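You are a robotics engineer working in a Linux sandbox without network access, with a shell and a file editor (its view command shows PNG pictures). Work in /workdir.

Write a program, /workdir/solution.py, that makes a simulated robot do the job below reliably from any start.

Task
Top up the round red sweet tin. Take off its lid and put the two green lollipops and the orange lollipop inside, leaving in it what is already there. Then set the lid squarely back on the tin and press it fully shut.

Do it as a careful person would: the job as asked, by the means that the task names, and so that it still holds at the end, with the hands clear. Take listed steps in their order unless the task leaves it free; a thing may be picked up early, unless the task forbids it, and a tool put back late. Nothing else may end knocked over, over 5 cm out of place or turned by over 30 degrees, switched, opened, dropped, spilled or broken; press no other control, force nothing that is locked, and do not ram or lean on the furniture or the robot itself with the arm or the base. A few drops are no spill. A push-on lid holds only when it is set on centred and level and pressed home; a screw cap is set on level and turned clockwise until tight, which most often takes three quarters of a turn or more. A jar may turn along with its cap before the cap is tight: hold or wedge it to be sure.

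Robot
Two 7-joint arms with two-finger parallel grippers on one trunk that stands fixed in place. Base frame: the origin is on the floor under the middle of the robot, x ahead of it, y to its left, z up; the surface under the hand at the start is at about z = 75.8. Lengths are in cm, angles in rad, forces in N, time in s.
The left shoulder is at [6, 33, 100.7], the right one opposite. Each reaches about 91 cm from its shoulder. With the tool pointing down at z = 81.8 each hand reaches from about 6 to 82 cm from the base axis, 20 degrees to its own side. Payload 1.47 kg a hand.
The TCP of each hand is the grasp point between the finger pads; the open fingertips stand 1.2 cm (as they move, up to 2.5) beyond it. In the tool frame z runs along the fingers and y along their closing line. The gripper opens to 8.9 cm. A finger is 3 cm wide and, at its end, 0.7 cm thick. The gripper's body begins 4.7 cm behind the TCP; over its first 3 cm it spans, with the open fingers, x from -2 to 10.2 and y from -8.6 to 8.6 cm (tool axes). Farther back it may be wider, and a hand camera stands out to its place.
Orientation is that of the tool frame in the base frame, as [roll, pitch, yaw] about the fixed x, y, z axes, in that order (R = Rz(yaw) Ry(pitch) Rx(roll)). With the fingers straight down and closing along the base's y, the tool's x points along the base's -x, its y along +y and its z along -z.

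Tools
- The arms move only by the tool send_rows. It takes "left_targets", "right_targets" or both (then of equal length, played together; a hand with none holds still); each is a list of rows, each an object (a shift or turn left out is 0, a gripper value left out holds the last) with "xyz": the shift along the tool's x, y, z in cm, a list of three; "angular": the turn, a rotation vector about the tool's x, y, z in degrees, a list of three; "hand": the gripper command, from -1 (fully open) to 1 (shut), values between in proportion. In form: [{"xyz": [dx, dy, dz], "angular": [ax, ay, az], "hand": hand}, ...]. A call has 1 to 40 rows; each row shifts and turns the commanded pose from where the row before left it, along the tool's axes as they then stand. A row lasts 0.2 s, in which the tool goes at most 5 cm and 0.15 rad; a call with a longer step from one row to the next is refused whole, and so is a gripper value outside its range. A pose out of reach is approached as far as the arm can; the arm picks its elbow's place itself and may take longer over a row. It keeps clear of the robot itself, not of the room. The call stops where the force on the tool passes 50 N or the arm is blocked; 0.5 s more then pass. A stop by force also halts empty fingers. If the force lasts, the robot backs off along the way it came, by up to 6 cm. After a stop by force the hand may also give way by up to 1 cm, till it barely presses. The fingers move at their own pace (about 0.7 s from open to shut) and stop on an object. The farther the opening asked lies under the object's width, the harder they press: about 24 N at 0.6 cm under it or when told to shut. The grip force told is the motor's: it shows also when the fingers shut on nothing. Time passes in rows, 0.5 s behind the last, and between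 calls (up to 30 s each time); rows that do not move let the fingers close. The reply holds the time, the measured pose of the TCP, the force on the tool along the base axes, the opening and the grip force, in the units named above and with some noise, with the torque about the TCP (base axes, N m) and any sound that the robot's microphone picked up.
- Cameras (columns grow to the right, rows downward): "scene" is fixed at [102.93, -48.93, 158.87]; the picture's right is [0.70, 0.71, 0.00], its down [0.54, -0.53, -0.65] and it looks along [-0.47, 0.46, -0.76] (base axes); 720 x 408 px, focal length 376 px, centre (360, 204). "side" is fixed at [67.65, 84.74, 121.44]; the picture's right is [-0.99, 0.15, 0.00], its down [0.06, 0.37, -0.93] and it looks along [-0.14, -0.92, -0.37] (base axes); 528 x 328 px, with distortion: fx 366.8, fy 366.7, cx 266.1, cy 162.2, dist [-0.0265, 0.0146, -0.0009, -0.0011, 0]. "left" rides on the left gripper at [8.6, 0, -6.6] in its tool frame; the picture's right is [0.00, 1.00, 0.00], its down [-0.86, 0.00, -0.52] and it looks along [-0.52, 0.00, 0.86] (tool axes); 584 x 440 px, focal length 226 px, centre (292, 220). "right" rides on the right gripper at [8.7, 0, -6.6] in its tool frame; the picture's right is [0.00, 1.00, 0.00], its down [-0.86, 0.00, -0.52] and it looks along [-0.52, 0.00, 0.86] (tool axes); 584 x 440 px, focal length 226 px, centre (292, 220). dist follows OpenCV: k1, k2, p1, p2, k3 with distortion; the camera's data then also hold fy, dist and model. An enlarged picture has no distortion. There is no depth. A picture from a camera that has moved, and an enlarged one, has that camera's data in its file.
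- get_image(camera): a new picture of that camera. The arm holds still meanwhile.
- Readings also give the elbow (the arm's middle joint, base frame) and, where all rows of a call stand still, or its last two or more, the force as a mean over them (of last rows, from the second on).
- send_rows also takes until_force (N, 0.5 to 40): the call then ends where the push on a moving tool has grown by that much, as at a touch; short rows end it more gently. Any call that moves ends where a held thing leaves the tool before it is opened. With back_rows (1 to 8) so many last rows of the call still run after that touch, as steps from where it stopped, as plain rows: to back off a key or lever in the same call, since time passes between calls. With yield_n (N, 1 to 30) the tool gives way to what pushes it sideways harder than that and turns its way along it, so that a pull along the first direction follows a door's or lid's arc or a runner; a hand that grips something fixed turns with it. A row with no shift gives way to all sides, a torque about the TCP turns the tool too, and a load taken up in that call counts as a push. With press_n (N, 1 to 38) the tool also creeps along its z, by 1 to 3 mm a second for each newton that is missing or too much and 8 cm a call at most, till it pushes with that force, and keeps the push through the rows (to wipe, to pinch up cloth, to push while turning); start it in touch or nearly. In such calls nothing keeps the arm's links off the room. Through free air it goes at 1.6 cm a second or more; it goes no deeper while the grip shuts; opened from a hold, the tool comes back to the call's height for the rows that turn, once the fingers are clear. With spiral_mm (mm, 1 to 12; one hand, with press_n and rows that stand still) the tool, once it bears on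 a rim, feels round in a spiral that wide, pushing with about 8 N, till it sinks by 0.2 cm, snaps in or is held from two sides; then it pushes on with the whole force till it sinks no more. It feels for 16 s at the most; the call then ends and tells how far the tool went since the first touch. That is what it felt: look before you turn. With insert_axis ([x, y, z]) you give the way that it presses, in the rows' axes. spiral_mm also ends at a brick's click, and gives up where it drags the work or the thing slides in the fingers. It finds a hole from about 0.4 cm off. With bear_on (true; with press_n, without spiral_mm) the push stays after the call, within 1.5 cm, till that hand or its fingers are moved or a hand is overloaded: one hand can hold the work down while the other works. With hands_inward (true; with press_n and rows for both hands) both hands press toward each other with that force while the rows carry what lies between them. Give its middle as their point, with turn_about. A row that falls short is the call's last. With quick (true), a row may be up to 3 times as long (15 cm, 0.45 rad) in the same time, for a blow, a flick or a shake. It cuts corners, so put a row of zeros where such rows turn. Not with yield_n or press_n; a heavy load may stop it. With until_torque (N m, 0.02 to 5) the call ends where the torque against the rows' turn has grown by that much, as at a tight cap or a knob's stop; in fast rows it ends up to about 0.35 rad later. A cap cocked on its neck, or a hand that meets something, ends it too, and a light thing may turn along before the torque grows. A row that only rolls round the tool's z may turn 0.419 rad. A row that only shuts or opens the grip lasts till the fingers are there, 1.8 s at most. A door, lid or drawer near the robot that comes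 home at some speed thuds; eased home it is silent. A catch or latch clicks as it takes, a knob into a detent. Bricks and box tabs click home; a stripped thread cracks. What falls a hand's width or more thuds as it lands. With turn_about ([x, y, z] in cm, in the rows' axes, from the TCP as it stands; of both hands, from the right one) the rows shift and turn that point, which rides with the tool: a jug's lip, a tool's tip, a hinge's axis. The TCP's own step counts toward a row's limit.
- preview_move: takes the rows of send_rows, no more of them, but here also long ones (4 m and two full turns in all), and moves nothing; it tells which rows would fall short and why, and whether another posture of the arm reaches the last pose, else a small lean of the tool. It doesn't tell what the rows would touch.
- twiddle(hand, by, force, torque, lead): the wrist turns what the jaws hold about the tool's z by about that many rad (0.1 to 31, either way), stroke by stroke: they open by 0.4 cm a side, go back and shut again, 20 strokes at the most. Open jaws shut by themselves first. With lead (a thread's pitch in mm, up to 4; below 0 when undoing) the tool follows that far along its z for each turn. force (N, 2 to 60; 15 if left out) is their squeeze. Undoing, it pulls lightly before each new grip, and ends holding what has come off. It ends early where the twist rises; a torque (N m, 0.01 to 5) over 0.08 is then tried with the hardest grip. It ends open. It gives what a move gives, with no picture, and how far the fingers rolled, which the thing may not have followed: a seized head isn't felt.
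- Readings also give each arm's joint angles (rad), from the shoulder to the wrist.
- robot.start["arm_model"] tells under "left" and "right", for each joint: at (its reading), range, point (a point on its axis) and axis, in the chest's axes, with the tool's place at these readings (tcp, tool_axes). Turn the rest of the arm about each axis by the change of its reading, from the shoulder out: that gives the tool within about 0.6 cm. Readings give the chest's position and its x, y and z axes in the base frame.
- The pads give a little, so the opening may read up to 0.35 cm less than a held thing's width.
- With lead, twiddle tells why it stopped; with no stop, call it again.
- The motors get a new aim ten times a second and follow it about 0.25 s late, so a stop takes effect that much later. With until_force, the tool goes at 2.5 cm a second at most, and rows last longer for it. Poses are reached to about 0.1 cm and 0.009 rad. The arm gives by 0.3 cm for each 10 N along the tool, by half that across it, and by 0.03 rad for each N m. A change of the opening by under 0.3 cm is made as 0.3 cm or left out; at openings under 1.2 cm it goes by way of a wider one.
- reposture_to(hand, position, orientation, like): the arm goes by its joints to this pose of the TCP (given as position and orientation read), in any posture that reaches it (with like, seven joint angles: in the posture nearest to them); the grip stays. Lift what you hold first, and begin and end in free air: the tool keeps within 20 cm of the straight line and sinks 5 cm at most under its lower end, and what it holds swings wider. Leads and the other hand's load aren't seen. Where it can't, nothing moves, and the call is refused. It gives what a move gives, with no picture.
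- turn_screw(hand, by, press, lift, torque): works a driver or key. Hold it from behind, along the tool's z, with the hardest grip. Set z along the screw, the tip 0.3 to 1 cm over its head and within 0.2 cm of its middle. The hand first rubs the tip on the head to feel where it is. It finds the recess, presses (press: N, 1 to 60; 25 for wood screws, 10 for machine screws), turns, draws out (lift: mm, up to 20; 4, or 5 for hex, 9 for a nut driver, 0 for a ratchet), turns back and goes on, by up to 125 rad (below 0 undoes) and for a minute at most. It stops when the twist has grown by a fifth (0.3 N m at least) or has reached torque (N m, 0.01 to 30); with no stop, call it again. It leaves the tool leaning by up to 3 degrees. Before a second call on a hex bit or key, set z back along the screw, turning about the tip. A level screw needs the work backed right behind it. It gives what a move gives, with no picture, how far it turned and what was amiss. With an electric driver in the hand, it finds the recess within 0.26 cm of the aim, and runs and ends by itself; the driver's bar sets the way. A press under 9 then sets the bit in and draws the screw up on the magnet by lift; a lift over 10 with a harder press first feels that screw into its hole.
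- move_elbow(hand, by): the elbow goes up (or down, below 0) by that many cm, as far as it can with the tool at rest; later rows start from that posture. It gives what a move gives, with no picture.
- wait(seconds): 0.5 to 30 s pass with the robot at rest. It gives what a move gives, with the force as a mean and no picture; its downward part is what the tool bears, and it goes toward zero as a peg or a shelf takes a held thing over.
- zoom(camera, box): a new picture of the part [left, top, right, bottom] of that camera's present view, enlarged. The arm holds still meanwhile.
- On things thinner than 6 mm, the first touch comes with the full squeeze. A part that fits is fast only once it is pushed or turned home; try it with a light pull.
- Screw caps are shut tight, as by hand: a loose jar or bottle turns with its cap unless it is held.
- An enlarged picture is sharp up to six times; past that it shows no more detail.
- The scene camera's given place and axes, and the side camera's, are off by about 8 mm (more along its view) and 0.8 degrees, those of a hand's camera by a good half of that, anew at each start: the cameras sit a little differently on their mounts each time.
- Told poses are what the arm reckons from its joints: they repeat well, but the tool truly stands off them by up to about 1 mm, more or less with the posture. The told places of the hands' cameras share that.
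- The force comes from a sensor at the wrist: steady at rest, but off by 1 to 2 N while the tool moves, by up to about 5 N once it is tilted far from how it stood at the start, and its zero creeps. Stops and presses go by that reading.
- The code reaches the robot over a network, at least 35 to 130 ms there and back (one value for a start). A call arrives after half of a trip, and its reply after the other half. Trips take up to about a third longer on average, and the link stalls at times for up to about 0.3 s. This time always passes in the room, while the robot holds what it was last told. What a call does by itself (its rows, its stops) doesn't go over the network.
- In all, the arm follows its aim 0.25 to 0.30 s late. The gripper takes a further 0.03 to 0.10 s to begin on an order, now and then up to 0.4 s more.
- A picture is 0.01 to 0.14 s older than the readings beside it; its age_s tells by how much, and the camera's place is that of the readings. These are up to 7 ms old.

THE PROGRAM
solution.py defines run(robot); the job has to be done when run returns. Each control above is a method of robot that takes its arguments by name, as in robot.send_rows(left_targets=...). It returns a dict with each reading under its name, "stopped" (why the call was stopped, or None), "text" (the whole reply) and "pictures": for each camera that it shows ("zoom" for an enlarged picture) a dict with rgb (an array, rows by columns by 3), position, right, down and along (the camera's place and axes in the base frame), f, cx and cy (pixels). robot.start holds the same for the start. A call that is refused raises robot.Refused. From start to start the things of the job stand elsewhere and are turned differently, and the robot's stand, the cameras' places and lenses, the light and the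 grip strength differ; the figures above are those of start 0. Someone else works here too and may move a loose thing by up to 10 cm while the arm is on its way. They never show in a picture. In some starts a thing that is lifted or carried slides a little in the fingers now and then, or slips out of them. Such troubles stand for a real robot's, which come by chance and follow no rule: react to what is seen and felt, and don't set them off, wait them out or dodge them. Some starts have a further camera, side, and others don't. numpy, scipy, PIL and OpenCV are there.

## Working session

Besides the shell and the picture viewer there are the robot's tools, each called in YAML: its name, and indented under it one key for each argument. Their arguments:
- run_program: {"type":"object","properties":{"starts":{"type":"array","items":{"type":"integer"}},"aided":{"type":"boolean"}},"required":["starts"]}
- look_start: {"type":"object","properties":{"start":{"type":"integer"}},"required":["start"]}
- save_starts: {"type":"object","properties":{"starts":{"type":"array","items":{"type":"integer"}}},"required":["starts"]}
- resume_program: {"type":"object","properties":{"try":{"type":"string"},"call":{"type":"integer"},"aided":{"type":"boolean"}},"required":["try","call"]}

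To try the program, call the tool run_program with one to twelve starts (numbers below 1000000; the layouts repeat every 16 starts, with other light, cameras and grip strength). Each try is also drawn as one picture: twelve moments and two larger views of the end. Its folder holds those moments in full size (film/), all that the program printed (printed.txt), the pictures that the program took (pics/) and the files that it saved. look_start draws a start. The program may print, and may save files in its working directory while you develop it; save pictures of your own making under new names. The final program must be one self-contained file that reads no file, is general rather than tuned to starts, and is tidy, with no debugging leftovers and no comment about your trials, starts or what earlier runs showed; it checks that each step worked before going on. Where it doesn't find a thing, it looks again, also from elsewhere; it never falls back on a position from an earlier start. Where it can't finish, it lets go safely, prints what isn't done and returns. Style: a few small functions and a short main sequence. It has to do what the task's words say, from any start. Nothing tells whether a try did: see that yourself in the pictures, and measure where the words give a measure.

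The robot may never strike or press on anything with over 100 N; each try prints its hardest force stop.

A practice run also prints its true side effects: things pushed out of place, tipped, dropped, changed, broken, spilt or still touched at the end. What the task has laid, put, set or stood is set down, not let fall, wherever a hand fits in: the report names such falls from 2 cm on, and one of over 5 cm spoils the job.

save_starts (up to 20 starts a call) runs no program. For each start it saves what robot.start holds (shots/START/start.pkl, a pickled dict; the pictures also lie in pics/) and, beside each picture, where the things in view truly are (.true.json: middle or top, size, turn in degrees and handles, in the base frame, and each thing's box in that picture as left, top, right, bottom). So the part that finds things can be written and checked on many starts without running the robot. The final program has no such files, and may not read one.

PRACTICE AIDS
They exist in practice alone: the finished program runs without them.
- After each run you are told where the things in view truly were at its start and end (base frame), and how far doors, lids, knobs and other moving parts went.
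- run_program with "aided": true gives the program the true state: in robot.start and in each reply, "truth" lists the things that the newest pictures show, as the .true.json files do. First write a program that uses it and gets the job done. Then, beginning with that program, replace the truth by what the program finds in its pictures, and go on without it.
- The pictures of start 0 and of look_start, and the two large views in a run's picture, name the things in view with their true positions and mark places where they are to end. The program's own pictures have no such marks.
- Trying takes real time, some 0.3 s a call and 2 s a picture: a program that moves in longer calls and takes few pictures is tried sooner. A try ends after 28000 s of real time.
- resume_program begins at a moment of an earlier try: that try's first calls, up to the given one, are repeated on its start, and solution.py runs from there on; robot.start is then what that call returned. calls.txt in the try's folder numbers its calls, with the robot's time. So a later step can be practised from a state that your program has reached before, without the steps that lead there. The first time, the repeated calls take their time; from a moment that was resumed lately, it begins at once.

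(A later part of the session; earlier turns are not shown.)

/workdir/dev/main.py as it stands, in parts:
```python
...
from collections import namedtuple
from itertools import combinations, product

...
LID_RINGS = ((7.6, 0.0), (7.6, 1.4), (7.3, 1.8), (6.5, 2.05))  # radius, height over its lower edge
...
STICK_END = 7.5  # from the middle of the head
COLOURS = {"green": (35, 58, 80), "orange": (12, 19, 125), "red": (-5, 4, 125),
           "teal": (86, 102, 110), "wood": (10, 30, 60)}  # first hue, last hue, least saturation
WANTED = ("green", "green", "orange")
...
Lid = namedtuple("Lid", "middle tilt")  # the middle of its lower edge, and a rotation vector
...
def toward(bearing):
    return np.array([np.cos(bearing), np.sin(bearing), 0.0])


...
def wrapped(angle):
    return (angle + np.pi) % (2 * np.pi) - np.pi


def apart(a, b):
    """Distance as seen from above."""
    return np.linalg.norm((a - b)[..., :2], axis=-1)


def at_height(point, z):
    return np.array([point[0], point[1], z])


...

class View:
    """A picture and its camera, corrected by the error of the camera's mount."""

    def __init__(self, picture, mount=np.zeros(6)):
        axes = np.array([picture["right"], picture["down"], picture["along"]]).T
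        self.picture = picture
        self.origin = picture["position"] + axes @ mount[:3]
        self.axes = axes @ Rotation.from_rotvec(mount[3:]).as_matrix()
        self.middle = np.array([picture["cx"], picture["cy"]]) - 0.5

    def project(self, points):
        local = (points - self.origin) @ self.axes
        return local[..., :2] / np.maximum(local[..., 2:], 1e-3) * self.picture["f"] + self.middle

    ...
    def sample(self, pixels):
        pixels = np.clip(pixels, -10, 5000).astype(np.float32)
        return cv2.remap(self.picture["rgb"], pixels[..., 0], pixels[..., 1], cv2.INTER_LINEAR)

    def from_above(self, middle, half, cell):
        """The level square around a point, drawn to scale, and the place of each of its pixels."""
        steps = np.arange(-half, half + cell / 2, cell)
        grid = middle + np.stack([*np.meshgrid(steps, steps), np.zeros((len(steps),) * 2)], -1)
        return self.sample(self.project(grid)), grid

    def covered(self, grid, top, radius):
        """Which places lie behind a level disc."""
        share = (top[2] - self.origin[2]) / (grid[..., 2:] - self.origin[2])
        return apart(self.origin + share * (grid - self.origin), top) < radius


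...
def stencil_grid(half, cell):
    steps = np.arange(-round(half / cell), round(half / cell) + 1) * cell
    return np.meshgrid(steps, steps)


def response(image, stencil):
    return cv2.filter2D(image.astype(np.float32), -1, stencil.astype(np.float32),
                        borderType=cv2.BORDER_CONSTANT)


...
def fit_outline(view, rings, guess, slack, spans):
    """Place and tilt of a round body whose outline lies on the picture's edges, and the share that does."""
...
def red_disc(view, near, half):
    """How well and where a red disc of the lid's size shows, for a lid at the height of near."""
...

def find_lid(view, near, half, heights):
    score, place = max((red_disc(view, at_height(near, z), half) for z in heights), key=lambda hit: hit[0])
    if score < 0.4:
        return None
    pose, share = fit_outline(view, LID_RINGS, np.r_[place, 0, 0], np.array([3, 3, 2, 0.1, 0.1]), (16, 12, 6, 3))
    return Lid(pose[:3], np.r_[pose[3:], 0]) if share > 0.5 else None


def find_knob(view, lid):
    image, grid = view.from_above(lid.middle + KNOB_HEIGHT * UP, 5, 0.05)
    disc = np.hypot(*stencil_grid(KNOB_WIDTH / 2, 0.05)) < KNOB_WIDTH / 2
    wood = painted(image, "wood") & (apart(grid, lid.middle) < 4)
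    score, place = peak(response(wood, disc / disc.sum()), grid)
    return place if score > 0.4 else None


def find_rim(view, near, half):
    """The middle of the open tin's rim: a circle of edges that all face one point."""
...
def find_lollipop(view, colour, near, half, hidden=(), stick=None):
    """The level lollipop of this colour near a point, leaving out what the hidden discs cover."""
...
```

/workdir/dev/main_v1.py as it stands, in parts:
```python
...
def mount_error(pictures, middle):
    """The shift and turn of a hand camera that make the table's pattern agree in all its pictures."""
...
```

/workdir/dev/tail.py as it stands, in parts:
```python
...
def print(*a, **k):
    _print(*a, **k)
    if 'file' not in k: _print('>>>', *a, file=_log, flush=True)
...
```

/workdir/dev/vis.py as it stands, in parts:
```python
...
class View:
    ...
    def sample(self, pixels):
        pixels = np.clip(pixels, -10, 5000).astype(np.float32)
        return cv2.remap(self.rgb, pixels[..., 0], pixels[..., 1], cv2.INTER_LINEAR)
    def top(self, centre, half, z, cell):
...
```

save_starts:
  starts: [340,341,342,343,344,345,346,347,348,349,350,351,352,353,354,355,356,357,358,359]

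```text
shots/340: start.pkl, pics/000_scene.true.json, pics/000_right.true.json, pics/000_left.true.json, pics/000_side.true.json
shots/341: start.pkl, pics/000_scene.true.json, pics/000_right.true.json, pics/000_left.true.json, pics/000_side.true.json
shots/342: start.pkl, pics/000_scene.true.json, pics/000_right.true.json, pics/000_left.true.json, pics/000_side.true.json
shots/343: start.pkl, pics/000_scene.true.json, pics/000_right.true.json, pics/000_left.true.json, pics/000_side.true.json
shots/344: start.pkl, pics/000_scene.true.json, pics/000_right.true.json, pics/000_left.true.json, pics/000_side.true.json
shots/345: start.pkl, pics/000_scene.true.json, pics/000_right.true.json, pics/000_left.true.json, pics/000_side.true.json
shots/346: start.pkl, pics/000_scene.true.json, pics/000_right.true.json, pics/000_left.true.json, pics/000_side.true.json
shots/347: start.pkl, pics/000_scene.true.json, pics/000_right.true.json, pics/000_left.true.json, pics/000_side.true.json
shots/348: start.pkl, pics/000_scene.true.json, pics/000_right.true.json, pics/000_left.true.json, pics/000_side.true.json
shots/349: start.pkl, pics/000_scene.true.json, pics/000_right.true.json, pics/000_left.true.json, pics/000_side.true.json
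shots/350: start.pkl, pics/000_scene.true.json, pics/000_right.true.json, pics/000_left.true.json, pics/000_side.true.json
shots/351: start.pkl, pics/000_scene.true.json, pics/000_right.true.json, pics/000_left.true.json, pics/000_side.true.json
shots/352: start.pkl, pics/000_scene.true.json, pics/000_right.true.json, pics/000_left.true.json, pics/000_side.true.json
shots/353: start.pkl, pics/000_scene.true.json, pics/000_right.true.json, pics/000_left.true.json, pics/000_side.true.json
shots/354: start.pkl, pics/000_scene.true.json, pics/000_right.true.json, pics/000_left.true.json, pics/000_side.true.json
shots/355: start.pkl, pics/000_scene.true.json, pics/000_right.true.json, pics/000_left.true.json, pics/000_side.true.json
shots/356: start.pkl, pics/000_scene.true.json, pics/000_right.true.json, pics/000_left.true.json, pics/000_side.true.json
shots/357: start.pkl, pics/000_scene.true.json, pics/000_right.true.json, pics/000_left.true.json, pics/000_side.true.json
shots/358: start.pkl, pics/000_scene.true.json, pics/000_right.true.json, pics/000_left.true.json, pics/000_side.true.json
shots/359: start.pkl, pics/000_scene.true.json, pics/000_right.true.json, pics/000_left.true.json, pics/000_side.true.json
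```

save_starts:
  starts: [360,361,362,363,364,365,366,367,368,369,370,371,372,373,374,375,376,377,378,379]

```text
shots/360: start.pkl, pics/000_scene.true.json, pics/000_right.true.json, pics/000_left.true.json, pics/000_side.true.json
shots/361: start.pkl, pics/000_scene.true.json, pics/000_right.true.json, pics/000_left.true.json, pics/000_side.true.json
shots/362: start.pkl, pics/000_scene.true.json, pics/000_right.true.json, pics/000_left.true.json, pics/000_side.true.json
shots/363: start.pkl, pics/000_scene.true.json, pics/000_right.true.json, pics/000_left.true.json, pics/000_side.true.json
shots/364: start.pkl, pics/000_scene.true.json, pics/000_right.true.json, pics/000_left.true.json, pics/000_side.true.json
shots/365: start.pkl, pics/000_scene.true.json, pics/000_right.true.json, pics/000_left.true.json, pics/000_side.true.json
shots/366: start.pkl, pics/000_scene.true.json, pics/000_right.true.json, pics/000_left.true.json, pics/000_side.true.json
shots/367: start.pkl, pics/000_scene.true.json, pics/000_right.true.json, pics/000_left.true.json, pics/000_side.true.json
shots/368: start.pkl, pics/000_scene.true.json, pics/000_right.true.json, pics/000_left.true.json, pics/000_side.true.json
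shots/369: start.pkl, pics/000_scene.true.json, pics/000_right.true.json, pics/000_left.true.json, pics/000_side.true.json
shots/370: start.pkl, pics/000_scene.true.json, pics/000_right.true.json, pics/000_left.true.json, pics/000_side.true.json
shots/371: start.pkl, pics/000_scene.true.json, pics/000_right.true.json, pics/000_left.true.json, pics/000_side.true.json
shots/372: start.pkl, pics/000_scene.true.json, pics/000_right.true.json, pics/000_left.true.json, pics/000_side.true.json
shots/373: start.pkl, pics/000_scene.true.json, pics/000_right.true.json, pics/000_left.true.json, pics/000_side.true.json
shots/374: start.pkl, pics/000_scene.true.json, pics/000_right.true.json, pics/000_left.true.json, pics/000_side.true.json
shots/375: start.pkl, pics/000_scene.true.json, pics/000_right.true.json, pics/000_left.true.json, pics/000_side.true.json
shots/376: start.pkl, pics/000_scene.true.json, pics/000_right.true.json, pics/000_left.true.json, pics/000_side.true.json
shots/377: start.pkl, pics/000_scene.true.json, pics/000_right.true.json, pics/000_left.true.json, pics/000_side.true.json
shots/378: start.pkl, pics/000_scene.true.json, pics/000_right.true.json, pics/000_left.true.json, pics/000_side.true.json
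shots/379: start.pkl, pics/000_scene.true.json, pics/000_right.true.json, pics/000_left.true.json, pics/000_side.true.json
```

save_starts:
  starts: [380,381,382,383,384,385,386,387,388,389,390,391,392,393,394,395,396,397,398,41]

```text
shots/380: start.pkl, pics/000_scene.true.json, pics/000_right.true.json, pics/000_left.true.json, pics/000_side.true.json
shots/381: start.pkl, pics/000_scene.true.json, pics/000_right.true.json, pics/000_left.true.json, pics/000_side.true.json
shots/382: start.pkl, pics/000_scene.true.json, pics/000_right.true.json, pics/000_left.true.json, pics/000_side.true.json
shots/383: start.pkl, pics/000_scene.true.json, pics/000_right.true.json, pics/000_left.true.json, pics/000_side.true.json
shots/384: start.pkl, pics/000_scene.true.json, pics/000_right.true.json, pics/000_left.true.json, pics/000_side.true.json
shots/385: start.pkl, pics/000_scene.true.json, pics/000_right.true.json, pics/000_left.true.json, pics/000_side.true.json
shots/386: start.pkl, pics/000_scene.true.json, pics/000_right.true.json, pics/000_left.true.json, pics/000_side.true.json
shots/387: start.pkl, pics/000_scene.true.json, pics/000_right.true.json, pics/000_left.true.json, pics/000_side.true.json
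shots/388: start.pkl, pics/000_scene.true.json, pics/000_right.true.json, pics/000_left.true.json, pics/000_side.true.json
shots/389: start.pkl, pics/000_scene.true.json, pics/000_right.true.json, pics/000_left.true.json, pics/000_side.true.json
shots/390: start.pkl, pics/000_scene.true.json, pics/000_right.true.json, pics/000_left.true.json, pics/000_side.true.json
shots/391: start.pkl, pics/000_scene.true.json, pics/000_right.true.json, pics/000_left.true.json, pics/000_side.true.json
shots/392: start.pkl, pics/000_scene.true.json, pics/000_right.true.json, pics/000_left.true.json, pics/000_side.true.json
shots/393: start.pkl, pics/000_scene.true.json, pics/000_right.true.json, pics/000_left.true.json, pics/000_side.true.json
shots/394: start.pkl, pics/000_scene.true.json, pics/000_right.true.json, pics/000_left.true.json, pics/000_side.true.json
shots/395: start.pkl, pics/000_scene.true.json, pics/000_right.true.json, pics/000_left.true.json, pics/000_side.true.json
shots/396: start.pkl, pics/000_scene.true.json, pics/000_right.true.json, pics/000_left.true.json, pics/000_side.true.json
shots/397: start.pkl, pics/000_scene.true.json, pics/000_right.true.json, pics/000_left.true.json, pics/000_side.true.json
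shots/398: start.pkl, pics/000_scene.true.json, pics/000_right.true.json, pics/000_left.true.json, pics/000_side.true.json
shots/41: start.pkl, pics/000_scene.true.json, pics/000_right.true.json, pics/000_left.true.json, pics/000_side.true.json
```

```bash
cd /workdir; cat > dev/c1.py <<'EOF'
import pickle, numpy as np, sys, glob, json, cv2
sys.path.insert(0,'dev')
import main as m
from PIL import Image, ImageDraw
rows=[]
for d in sorted(glob.glob('shots/*'), key=lambda x:int(x.split('/')[1])):
    st=pickle.load(open(d+'/start.pkl','rb'))
    tr=json.load(open(d+'/pics/000_scene.true.json')); things=[v for v in tr.values() if isinstance(v,list)][0]
    tin=np.array([t for t in things if t['name']=='sweet tin'][0]['centre'])
    for cam in ('left','right','scene'):
        p=st['pictures'][cam]; v=m.View(p)
        img,grid=v.from_above(np.array([tin[0]+3,tin[1],76.]),22,0.25)
        px=v.project(grid); ok=(px[...,0]>0)&(px[...,0]<p['rgb'].shape[1]-1)&(px[...,1]>0)&(px[...,1]<p['rgb'].shape[0]-1)&(m.apart(grid,tin)>13)&(grid[...,0]>tin[0]-15)
        c=img[ok].astype(float)
        w=c[c.min(1)>np.percentile(c.min(1),93)].mean(0)
        rows.append((d.split('/')[1],cam,w,img,c.mean(0),sorted(set(p)-{'rgb','position','right','down','along','f','cx','cy','age_s'})))
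W=np.array([r[2] for r in rows]); hand=np.array([r[1]!='scene' for r in rows])
for nm,sel in (('hand',hand),('scene',~hand)):
    print(nm,'G',np.percentile(W[sel,1],[0,5,50,95,100]).round(0),'R/G',np.percentile(W[sel,0]/W[sel,1],[0,5,50,95,100]).round(2),'B/G',np.percentile(W[sel,2]/W[sel,1],[0,5,50,95,100]).round(2))
print({tuple(r[5]) for r in rows})
h=[r for r in rows if r[1]!='scene']
pick=[]
for key in (lambda r:r[2][0]/r[2][2], lambda r:-r[2][0]/r[2][2], lambda r:r[2][1], lambda r:-r[2][1], lambda r:r[2][1]**2/r[2][0]/r[2][2], lambda r:-r[2][1]**2/r[2][0]/r[2][2]):
    pick+=sorted(h,key=key)[:4]
tiles=[]
for r in pick:
    im=Image.fromarray(r[3]); ImageDraw.Draw(im).text((2,2),r[0]+r[1][0],fill=(255,255,0)); tiles.append(np.array(im))
Image.fromarray(np.vstack([np.hstack(tiles[i:i+8]) for i in (0,8,16)])).save('dev/o.png')
print([(r[0]+r[1][0],r[2].round().tolist()) for r in pick[::4]], [r[2].round() for r in rows if r[0]=='41'])
EOF
python3 dev/c1.py
```

```text
hand G [149. 164. 195. 229. 254.] R/G [0.8  0.92 0.97 1.01 1.1 ] B/G [0.87 0.94 0.98 1.04 1.09]
scene G [158. 173. 197. 225. 254.] R/G [0.89 0.93 0.97 1.01 1.07] B/G [0.9  0.94 0.98 1.03 1.08]
{()}
[('41l', [184.0, 230.0, 250.0]), ('358l', [209.0, 191.0, 174.0]), ('206l', [137.0, 149.0, 149.0]), ('350l', [252.0, 254.0, 253.0]), ('395r', [200.0, 201.0, 204.0]), ('325r', [162.0, 171.0, 148.0])] [array([184., 230., 250.]), array([165., 174., 184.]), array([174., 185., 191.])]
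```

View /workdir/dev/o.png

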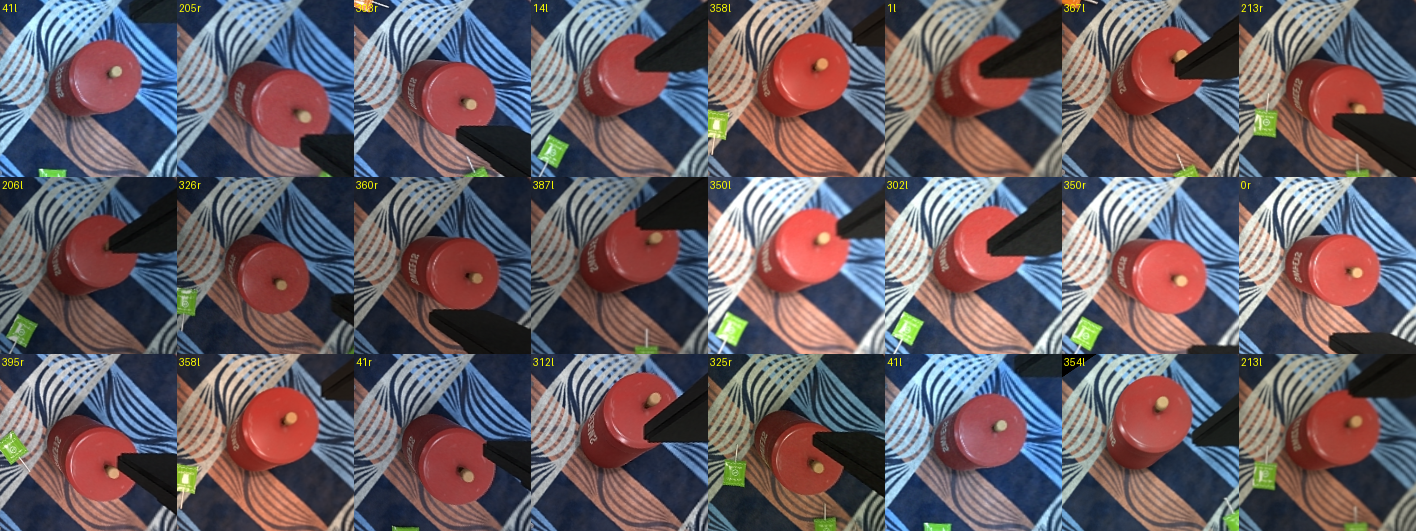

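```bash
cd /workdir; cat > dev/c2.py <<'EOF'
import pickle, numpy as np, sys, glob, json, cv2, re
sys.path.insert(0,'dev')
import main as m
def white(rgb):
    px=rgb[::3,::3].reshape(-1,3); px=px[px.max(1)<250]; d=px.min(1)
    return px[d>=np.percentile(d,92)].mean(0)
spread=[]; 
for d in sorted(glob.glob('runs/01[1235]_*')):
    rec=pickle.load(open(d+'/rec.pkl','rb'))
    for cam in ('left','right'):
        w=np.array([white(p['rgb']) for n,c,p,_ in rec if c==cam])
        r=np.log(w[:,[0,2]]/w[:,[1]]); med=np.median(r,0)
        spread.append(r-med)
        if 'start41' in d: print(cam,np.exp(med).round(2),w[:,1].min(),w[:,1].max())
s=np.vstack(spread); print(len(s),np.percentile(s,[0,1,10,50,90,99,100],axis=0).round(3).T)
EOF
python3 dev/c2.py
```

```text
left [0.85 1.09] 193.57701812191104 213.74920054819552
right [1.   1.02] 160.2273519163763 180.62257792754843
1544 [[-0.062 -0.044 -0.02   0.     0.023  0.045  0.074]
 [-0.035 -0.028 -0.014  0.     0.014  0.028  0.045]]
```

```bash
cd /workdir; cat > dev/data.py <<'EOF'
import pickle, numpy as np, sys, glob, re, os
sys.path.insert(0,'dev')
import main_v1 as m1
def load(d):
    """yield (picture, mount, camera, purpose, results) of a logged run"""
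    rec={n:(c,p) for n,c,p,_ in pickle.load(open(d+'/rec.pkl','rb'))}
    if not os.path.exists(d+'/mount.pkl'):
        M={c:m1.mount_error([p for n,(cc,p) in sorted(rec.items()) if cc==c][:3],np.array([55,22*s,76.])) for c,s in (('left',1),('right',-1))}
        M['scene']=np.zeros(6); pickle.dump(M,open(d+'/mount.pkl','wb'))
    M=pickle.load(open(d+'/mount.pkl','rb')); out=[]; cur=None
    for l in open(d+'/log.txt'):
        g=re.match(r'(\d+) pic (\w+) (.*)',l)
        if g: c,p=rec[int(g[1])]; cur=dict(n=int(g[1]),pic=p,mount=M[c],cam=c,why=g[3],res={}); out.append(cur)
        elif l.startswith('   = find') and cur is not None:
            _,name,val=l.split(None,2); cur['res'][name]=eval(val)
        elif re.match(r'\d+ ',l): cur=None
    return out
EOF
cat > dev/c3.py <<'EOF'
import sys; sys.path.insert(0,'dev')
from data import *; import cv2, main_v1 as m
def white(rgb):
    px=rgb[::3,::3].reshape(-1,3); px=px[px.max(1)<250]; d=px.min(1)
    return px[d>=np.percentile(d,92)].mean(0)
S={}
for d in sorted(glob.glob('runs/01[1235]_*')):
    R=load(d)[:70]; W={c:np.median([white(r['pic']['rgb']) for r in R if r['cam']==c][:3],0) for c in ('left','right','scene')}
    for r in R:
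        v=m.View(r['pic'],r['mount']); res=r['res']; out=[]
        if 'start41' in d and 'look_for_lid' in r['why']: res={'find_lid':([58,5,82.6],0),'find_knob':[58,5,86.5]}
        if res.get('find_lid'):
            c=np.array(res['find_lid'][0])+[0,0,2.2]; img,g=v.from_above(c,7,0.2); dd=m.apart(g,c)
            if 'look_for_lid' in r['why']: out.append(('lid',img[(dd>2.5)&(dd<6.8)]))
        if res.get('find_knob'):
            c=np.array(res['find_knob']); img,g=v.from_above(c,1,0.05); out.append(('knob',img[m.apart(g,c)<0.7]))
        if res.get('find_lollipop') and 'look_for_lol' in r['why']:
            c=np.array(res['find_lollipop'][0]); img,g=v.from_above(c,3,0.1); px=img[m.apart(g,c)<2.6]
            out.append(('green' if np.median(px[:,1])>np.median(px[:,0]) else 'orange',px))
        if res.get('find_pile'):
            c=np.array(res['find_pile']); img,g=v.from_above(c,3,0.1); out.append(('teal',img[m.apart(g,c)<2.2]))
        if 'sweep' in r['why']:
            img,g=v.from_above(np.array([62,22 if r['cam']=='left' else -22,76.]),14,0.2); img=img.reshape(-1,3).astype(int)
            w=W[r['cam']]; b=img*w.mean()/w
            sel=(b[:,0]>1.25*b[:,2])&(b[:,0]<2.3*b[:,2])&(b[:,1]>1.04*b[:,2])&(b[:,0]>1.2*b[:,1])&(b[:,0]>70)
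            if sel.sum()>500: out.append(('salmon',img[sel].astype(np.uint8)))
        for k,px in out: S.setdefault(k,[]).append((px,white(r['pic']['rgb']),W[r['cam']],d))
pickle.dump(S,open('dev/S.pkl','wb'))
for k,L in S.items():
    for mode in ('raw','pic','cam'):
        st=[]
        for px,wp,wc,d in L:
            w={'raw':np.ones(3),'pic':wp,'cam':wc}[mode]
            h=cv2.cvtColor((px*w.mean()/w/255).astype(np.float32)[None],cv2.COLOR_RGB2HSV)[0]
            hue=(h[:,0]/2+20)%180-20
            st.append([*np.percentile(hue,[20,50,80]),*np.percentile(h[:,1]*255,[20,50,80])])
        st=np.array(st)
        print('%-7s'%k,mode,len(L),'hue20 min %.1f  med %.1f..%.1f hue80 max %.1f | sat20 min %.0f med %.0f..%.0f sat80 max %.0f'%(st[:,0].min(),st[:,1].min(),st[:,1].max(),st[:,2].max(),st[:,3].min(),st[:,4].min(),st[:,4].max(),st[:,5].max()))
EOF
time python3 dev/c3.py
```

```text
salmon  raw 118 hue20 min -6.4  med -1.4..12.6 hue80 max 13.8 | sat20 min 27 med 33..116 sat80 max 131
salmon  pic 118 hue20 min 3.7  med 4.8..10.9 hue80 max 12.6 | sat20 min 68 med 76..105 sat80 max 132
salmon  cam 118 hue20 min 4.1  med 5.2..10.9 hue80 max 12.9 | sat20 min 69 med 79..103 sat80 max 130
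lid     raw 191 hue20 min -5.8  med -3.9..2.7 hue80 max 3.1 | sat20 min 97 med 120..175 sat80 max 186
lid     pic 191 hue20 min -2.2  med -0.9..1.1 hue80 max 1.4 | sat20 min 103 med 136..161 sat80 max 172
lid     cam 191 hue20 min -2.4  med -1.0..1.0 hue80 max 1.4 | sat20 min 101 med 136..157 sat80 max 170
knob    raw 191 hue20 min 13.7  med 13.9..28.8 hue80 max 30.0 | sat20 min 31 med 34..140 sat80 max 143
knob    pic 191 hue20 min 13.9  med 14.2..17.4 hue80 max 18.0 | sat20 min 77 med 79..112 sat80 max 115
knob    cam 191 hue20 min 14.0  med 14.2..18.3 hue80 max 18.9 | sat20 min 76 med 78..112 sat80 max 115
teal    raw 36 hue20 min 88.1  med 94.3..100.4 hue80 max 101.7 | sat20 min 24 med 114..166 sat80 max 209
teal    pic 36 hue20 min 96.8  med 97.4..99.2 hue80 max 103.4 | sat20 min 30 med 121..165 sat80 max 204
teal    cam 36 hue20 min 98.1  med 98.8..100.1 hue80 max 105.0 | sat20 min 41 med 124..170 sat80 max 206
green   raw 264 hue20 min 40.5  med 42.6..48.8 hue80 max 82.5 | sat20 min 66 med 122..188 sat80 max 204
green   pic 264 hue20 min 43.1  med 43.8..49.2 hue80 max 96.0 | sat20 min 58 med 120..181 sat80 max 198
green   cam 264 hue20 min 43.8  med 44.4..49.0 hue80 max 96.8 | sat20 min 54 med 120..180 sat80 max 198
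orange  raw 38 hue20 min 10.6  med 12.2..15.5 hue80 max 17.3 | sat20 min 67 med 137..211 sat80 max 228
orange  pic 38 hue20 min 9.7  med 12.0..15.5 hue80 max 16.7 | sat20 min 76 med 142..200 sat80 max 221
orange  cam 38 hue20 min 9.9  med 12.2..14.9 hue80 max 15.7 | sat20 min 71 med 139..200 sat80 max 221
real	0m20.703s
user	0m23.882s
sys	0m2.390s
```

```bash
cd /workdir; cat > dev/c4.py <<'EOF'
import sys; sys.path.insert(0,'dev')
from data import *; import cv2, json, main_v1 as m
def white(rgb):
    px=rgb[::3,::3].reshape(-1,3); px=px[px.max(1)<250]; d=px.min(1)
    return px[d>=np.percentile(d,92)].mean(0)
def bal(rgb):
    w=white(rgb); return np.clip(rgb*(w.mean()/w),0,255).astype(np.uint8)
C=[]  # (hsv from above, grid, things)
def add(p,mount,tin,lol,tag):
    p=dict(p,rgb=bal(p['rgb'])); v=m.View(p,mount)
    img,g=v.from_above(np.array([55,0,76.4]),56,0.4)
    C.append((cv2.cvtColor(img,cv2.COLOR_RGB2HSV),v,tin,lol,tag)); return g
T={}
for d in sorted(glob.glob('shots/*')):
    st=pickle.load(open(d+'/start.pkl','rb')); n=int(d.split('/')[1])
    th=[v for v in json.load(open(d+'/pics/000_scene.true.json')).values() if isinstance(v,list)][0]
    tin=np.array([t for t in th if t['name']=='sweet tin'][0]['centre'])
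    lol=[np.array(t['centre'])-2.1*m.toward(np.radians(t['yaw'])) for t in th if t['name']=='lollipop' and t['centre'][2]<76.5 and t['centre'][0]<85]
    if len(lol)==3: T[n%16]=(tin,lol)
for d in sorted(glob.glob('shots/*')):
    st=pickle.load(open(d+'/start.pkl','rb')); n=int(d.split('/')[1])
    for cam in ('right','scene'): g=add(st['pictures'][cam],np.zeros(6),*T[n%16],d+cam); C[-1][1].picture['rgb']=C[-1][1].picture['rgb'][:,:,0]>0
for d in sorted(glob.glob('runs/01[1235]_*')):
    n=int(d.split('start')[1])
    for r in load(d)[:6]: add(r['pic'],r['mount'],*T[n%16],d+str(r['n'])); C[-1][1].picture['rgb']=C[-1][1].picture['rgb'][:,:,0]>0
disc=np.hypot(*m.stencil_grid(3.5,0.4))<3.5; disc=disc/disc.sum()
for name,idx,cands in (('orange',[2],[(12,19,125),(11,24,125),(11,24,115),(10,24,135),(12,24,110),(11,24,140)]),('green',[0,1],[(35,58,80),(33,60,70),(33,64,60)])):
  for lo,hi,s in cands:
    tp=[];fp=[]
    for hsv,v,tin,lol,tag in C:
        mask=(hsv[...,0]>=lo)&(hsv[...,0]<=hi)&(hsv[...,1]>=s)&(hsv[...,2]>=35)&(np.abs(g[...,0]-57)<37)&~v.covered(g,m.at_height(tin,86),8)
        c=m.response(mask,disc); far=np.ones(c.shape,bool)
        for i in idx:
            near=m.apart(g,lol[i])<8; far&=~near; px=v.project(lol[i]); H,W=v.picture['rgb'].shape
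            if 30<px[0]<W-30 and 30<px[1]<(H-30 if 'scene' in tag else 230) and not v.covered(lol[i][None],m.at_height(tin,84),12)[0]: tp.append(c[near].max())
        fp.append((c[far].max(),tag,g[far][np.argmax(c[far])].round()[:2].tolist()))
    fp.sort(reverse=True)
    print(name,lo,hi,s,len(tp),'true',np.percentile(tp,[1,3,10,50]).round(2),'false',np.percentile([f[0] for f in fp],[50,90,97,100]).round(2),[f[1:] for f in fp[:2]])
EOF
time python3 dev/c4.py
```

```text
orange 12 19 125 255 true [0.5  0.52 0.57 0.68] false [0.   0.02 0.09 0.27] [('shots/4scene', [59.0, -44.0]), ('shots/392scene', [23.0, -48.0])]
orange 11 24 125 255 true [0.54 0.57 0.61 0.72] false [0.   0.04 0.11 0.29] [('shots/4scene', [59.0, -44.0]), ('shots/392scene', [23.0, -48.0])]
orange 11 24 115 255 true [0.58 0.61 0.64 0.74] false [0.   0.05 0.15 0.66] [('shots/392scene', [24.0, -52.0]), ('shots/202scene', [23.0, -41.0])]
orange 10 24 135 255 true [0.51 0.54 0.58 0.7 ] false [0.   0.03 0.11 0.29] [('shots/4scene', [59.0, -44.0]), ('shots/365scene', [55.0, -42.0])]
orange 12 24 110 255 true [0.53 0.54 0.6  0.71] false [0.   0.04 0.15 0.85] [('shots/392scene', [25.0, -52.0]), ('shots/202scene', [23.0, -41.0])]
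orange 11 24 140 255 true [0.47 0.5  0.55 0.67] false [0.   0.02 0.1  0.28] [('shots/4scene', [59.0, -44.0]), ('shots/382scene', [73.0, -36.0])]
green 35 58 80 469 true [0.65 0.68 0.72 0.79] false [0.   0.06 0.12 0.48] [('shots/353scene', [52.0, 38.0]), ('shots/334scene', [58.0, 22.0])]
green 33 60 70 469 true [0.69 0.71 0.75 0.82] false [0.   0.07 0.13 0.49] [('shots/353scene', [52.0, 38.0]), ('shots/334scene', [58.0, 22.0])]
green 33 64 60 469 true [0.71 0.74 0.78 0.84] false [0.   0.07 0.15 0.5 ] [('shots/353scene', [52.0, 38.0]), ('shots/334scene', [58.0, 22.0])]
real	1m0.955s
user	0m59.894s
sys	0m1.072s
```

```bash
cd /workdir; python3 - <<'EOF'
s=open('dev/main.py').read()
def rep(a,b):
    global s
    assert s.count(a)==1,(s.count(a),a)
    s=s.replace(a,b)
rep('''COLOURS = {"green": (35, 58, 80), "orange": (12, 19, 125), "red": (-5, 4, 125),
           "teal": (86, 102, 110), "wood": (10, 30, 60)}''','''COLOURS = {"green": (33, 60, 70), "orange": (11, 24, 125), "red": (-7, 3, 80),
           "teal": (88, 103, 110), "wood": (9, 28, 45)}''')
rep('''class View:
''','''def balanced(rgb):
    """A picture without its colour cast: its lightest parts are made grey."""
    pixels = rgb[::3, ::3].reshape(-1, 3)
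    pixels = pixels[pixels.max(axis=1) < 250]
    if len(pixels) < 100:
        return rgb
    white = pixels[pixels.min(axis=1) >= np.percentile(pixels.min(axis=1), 92)].mean(axis=0) + 1
    return np.clip(rgb * (white.mean() / white), 0, 255).astype(np.uint8)


class View:
''')
rep('''        self.picture = picture
''','''        self.picture = picture
        self.rgb = None
''')
rep('''        return cv2.remap(self.picture["rgb"], pixels''','''        return cv2.remap(self.rgb, pixels''')
rep('''        self.picture = picture
        self.rgb = None
''','''        self.picture = picture
''')
rep('''    def project(self, points):''','''    @cached_property
    def rgb(self):
        return balanced(self.picture["rgb"])

    def project(self, points):''')
rep('''from itertools import''','''from functools import cached_property
from itertools import''')
a=s.index('def find_lid'); b=s.index('def find_knob')
s=s[:a]+'''def find_lid(view, near, half, heights):
    """The lid near a point, tried at each of these heights."""
    slack = np.array([3, 3, 2, 0.1, 0.1])
    discs = [red_disc(view, at_height(near, z), half) for z in heights]
    fits = [fit_outline(view, LID_RINGS, np.r_[place, 0, 0], slack, (16, 12, 6, 3)) for score, place in discs if score > 0.35]
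    pose, share = max(fits, key=lambda fit: fit[1], default=(None, 0))
    return Lid(pose[:3], np.r_[pose[3:], 0]) if share > 0.5 else None


'''+s[b:]
open('dev/main.py','w').write(s)
EOF
cat > dev/r1.py <<'EOF'
"""replay lid/knob/rim/lollipop finding on recorded pictures, optionally with artificial cast, exposure and blur"""
import sys; sys.path.insert(0,'dev')
from data import *; import cv2, main as m
rng=np.random.default_rng(1); hard=len(sys.argv)>2
fo=m.fit_outline; shares=[]
def fo2(*a):
    r=fo(*a); shares.append(r[1]); return r
m.fit_outline=fo2
E={}; 
for d in sorted(glob.glob('runs/'+sys.argv[1]+'_*')):
    R=load(d)[:60]; seen=set()
    for r in R:
        res=r['res']; p=r['pic']
        if 'start41' in d and '015' in d and 'look_for_lid' in r['why']:
            if r['n']>24: continue
            res={'find_lid':([58,5,82.5],[0,0,0]),'find_knob':[58,5,86.4]}
        if not any(res.values()): continue
        if hard:
            g=np.exp(rng.uniform(-0.12,0.12,3)+rng.uniform(-0.35,0.3)); x=cv2.GaussianBlur(p['rgb']*g,(0,0),rng.uniform(0.3,1.3))+rng.normal(0,rng.uniform(0,5),p['rgb'].shape)
            p=dict(p,rgb=np.clip(x,0,255).astype(np.uint8))
        v=m.View(p,r['mount']); tag=(d[5:],r['n']); off=np.r_[rng.uniform(-2,2,2),0]
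        def note(k,err,extra=0): E.setdefault(k,[]).append((err,extra,tag))
        if res.get('find_lid'):
            c=np.array(res['find_lid'][0]); shares.clear(); look='look_for' in r['why']
            lid=m.find_lid(v,c+off,22 if look else 12,(76,79,82.6) if look else [c[2]+rng.uniform(-.5,.5)])
            note('lid look' if look else 'lid near',9 if lid is None else m.apart(lid.middle,c),max(shares,default=0))
            if lid is not None: note('lid z',abs(lid.middle[2]-c[2])); note('tilt look' if look else 'tilt near',np.linalg.norm(lid.tilt-(0 if look else np.array(res['find_lid'][1]))))
            if res.get('find_knob') and lid is not None:
                k=m.find_knob(v,lid); note('knob',9 if k is None else m.apart(k,np.array(res['find_knob'])))
        if res.get('find_rim'):
            c=np.array(res['find_rim']); shares.clear(); k=m.find_rim(v,c+off,20); note('rim',9 if k is None else m.apart(k,c),max(shares,default=0))
        if res.get('find_lollipop') and 'look_for_lol' in r['why']:
            c=np.array(res['find_lollipop'][0]); px=v.from_above(c,2,0.2)[0].reshape(-1,3); col='green' if np.median(px[:,1])>np.median(px[:,0]) else 'orange'
            k=m.find_lollipop(v,col,c+off,9); note(col,9 if k is None else m.apart(k.head,c)); 
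            if k is not None: note('stick',abs(m.wrapped(k.stick-res['find_lollipop'][1])))
for k,L in E.items():
    e=np.array([x[0] for x in L]); w=sorted(L,key=lambda x:-x[0])[:2]
    print('%-9s'%k,len(L),'err',np.percentile(e,[50,90,99,100]).round(2),'share',np.percentile([x[1] for x in L],[0,2,50]).round(2),[x[2] for x in w])
EOF
time python3 dev/r1.py '01[35]'; time python3 dev/r1.py '01[35]' hard
```

```text
lid look  120 err [0.01 0.04 0.19 0.23] share [0.77 0.81 0.89] [('013_start33', 134), ('013_start18', 145)]
lid z     253 err [0.01 0.02 0.06 0.1 ] share [0. 0. 0.] [('015_start41', 21), ('015_start41', 19)]
tilt look 120 err [0.03 0.06 0.1  0.11] share [0. 0. 0.] [('015_start40', 19), ('015_start50', 37)]
knob      120 err [0.02 0.05 0.11 0.12] share [0. 0. 0.] [('015_start41', 23), ('015_start44', 37)]
lid near  133 err [0.01 0.01 0.02 0.02] share [0.66 0.68 0.84] [('015_start42', 22), ('013_start30', 22)]
tilt near 133 err [0.   0.01 0.01 0.03] share [0. 0. 0.] [('015_start42', 22), ('013_start39', 116)]
rim       190 err [1.000e-02 2.000e-02 9.000e+00 1.614e+01] share [0.3  0.46 0.78] [('013_start29', 82), ('013_start31', 97)]
green     69 err [0.06 0.1  1.52 1.53] share [0. 0. 0.] [('015_start46', 80), ('013_start30', 63)]
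stick     95 err [0.   0.   0.58 0.63] share [0. 0. 0.] [('015_start46', 80), ('013_start30', 63)]
orange    26 err [0.05 0.09 0.11 0.11] share [0. 0. 0.] [('013_start19', 97), ('013_start39', 88)]
lid look  120 err [0.02 0.05 0.21 0.22] share [0.79 0.81 0.88] [('015_start44', 137), ('013_start33', 134)]
lid z     253 err [0.01 0.03 0.08 0.8 ] share [0. 0. 0.] [('015_start45', 135), ('015_start41', 21)]
tilt look 120 err [0.03 0.08 0.12 0.13] share [0. 0. 0.] [('015_start40', 19), ('013_start31', 132)]
knob      120 err [0.02 0.05 0.1  0.12] share [0. 0. 0.] [('015_start41', 23), ('015_start44', 106)]
lid near  133 err [0.01 0.02 0.03 0.48] share [0.57 0.68 0.83] [('015_start45', 135), ('015_start40', 113)]
tilt near 133 err [0.   0.01 0.04 0.09] share [0. 0. 0.] [('015_start45', 135), ('015_start50', 22)]
rim       190 err [1.000e-02 6.000e-02 9.000e+00 1.625e+01] share [0.24 0.44 0.72] [('013_start29', 82), ('015_start43', 56)]
green     69 err [0.06 0.1  1.49 1.51] share [0. 0. 0.] [('015_start46', 80), ('013_start30', 63)]
stick     95 err [0.   0.   0.58 0.63] share [0. 0. 0.] [('015_start46', 80), ('013_start30', 63)]
orange    26 err [0.06 0.12 0.14 0.14] share [0. 0. 0.] [('015_start46', 104), ('013_start39', 88)]
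real	0m40.599s
user	0m40.441s
sys	0m0.399s

real	0m50.574s
user	0m50.498s
sys	0m0.340s
```

```bash
cd /workdir; cat > dev/show.py <<'EOF'
import sys; sys.path.insert(0,'dev')
from data import *; from PIL import Image
ims=[]
for a in sys.argv[1:]:
    d,n=a.split(':'); rec={k:p for k,c,p,_ in pickle.load(open('runs/'+d+'/rec.pkl','rb'))}
    ims.append(np.array(Image.fromarray(rec[int(n)]['rgb']).resize((480,360))))
while len(ims)>3 and len(ims)%3: ims.append(ims[0]*0)
Image.fromarray(np.vstack([np.hstack(ims[i:i+3]) for i in range(0,len(ims),3)])).save('dev/o.png')
EOF
python3 dev/show.py 013_start29:82 013_start31:97 015_start43:56 015_start46:80 013_start30:63 015_start45:135; for a in 013_start29:82 013_start31:97 015_start43:56 015_start46:80 013_start30:63; do grep -A3 "^${a#*:} pic" runs/${a%:*}/log.txt | cut -c1-120; done
```

```text
82 pic left lay_in_tin<put_in
   = fit_outline ([62.9, -4.74, 83.87, -0.0, -0.0], 0.37)
   = find_rim [62.9, -4.74, 84.0]
   = find_lollipop ([64.81, -4.81, 85.53], -3.02)
97 pic right lay_in_tin<put_in
   = fit_outline ([57.76, 5.22, 83.96, -0.0, -0.0], 0.39)
   = find_rim [57.76, 5.22, 84.0]
   = find_lollipop ([59.85, 5.1, 85.39], 3.05)
56 pic left lay_in_tin<put_in
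   = fit_outline ([62.99, 0.08, 83.68, 0.0, 0.0], 0.68)
   = find_rim [62.99, 0.08, 84.0]
   = find_lollipop ([64.98, 0.15, 85.55], -3.02)
80 pic left look_down_on<look_for_lollipop
   = find_lollipop ([52.1, 25.9, 76.4], -2.62)
81 grip<look_for_lollipop l [38.93, 14.16, 92.56] Fz 0.1 w 8.88  
82 travel<look_down_on l [46.22, 26.89, 92.46] Fz 0.0 w 8.88  
63 pic left look_down_on<look_for_lollipop
   = find_lollipop ([52.2, 25.7, 76.4], 2.46)
64 grip<look_for_lollipop l [39.39, 13.82, 92.39] Fz -0.3 w 8.87  
65 travel<look_down_on l [46.23, 26.7, 92.55] Fz -0.3 w 8.87  
```

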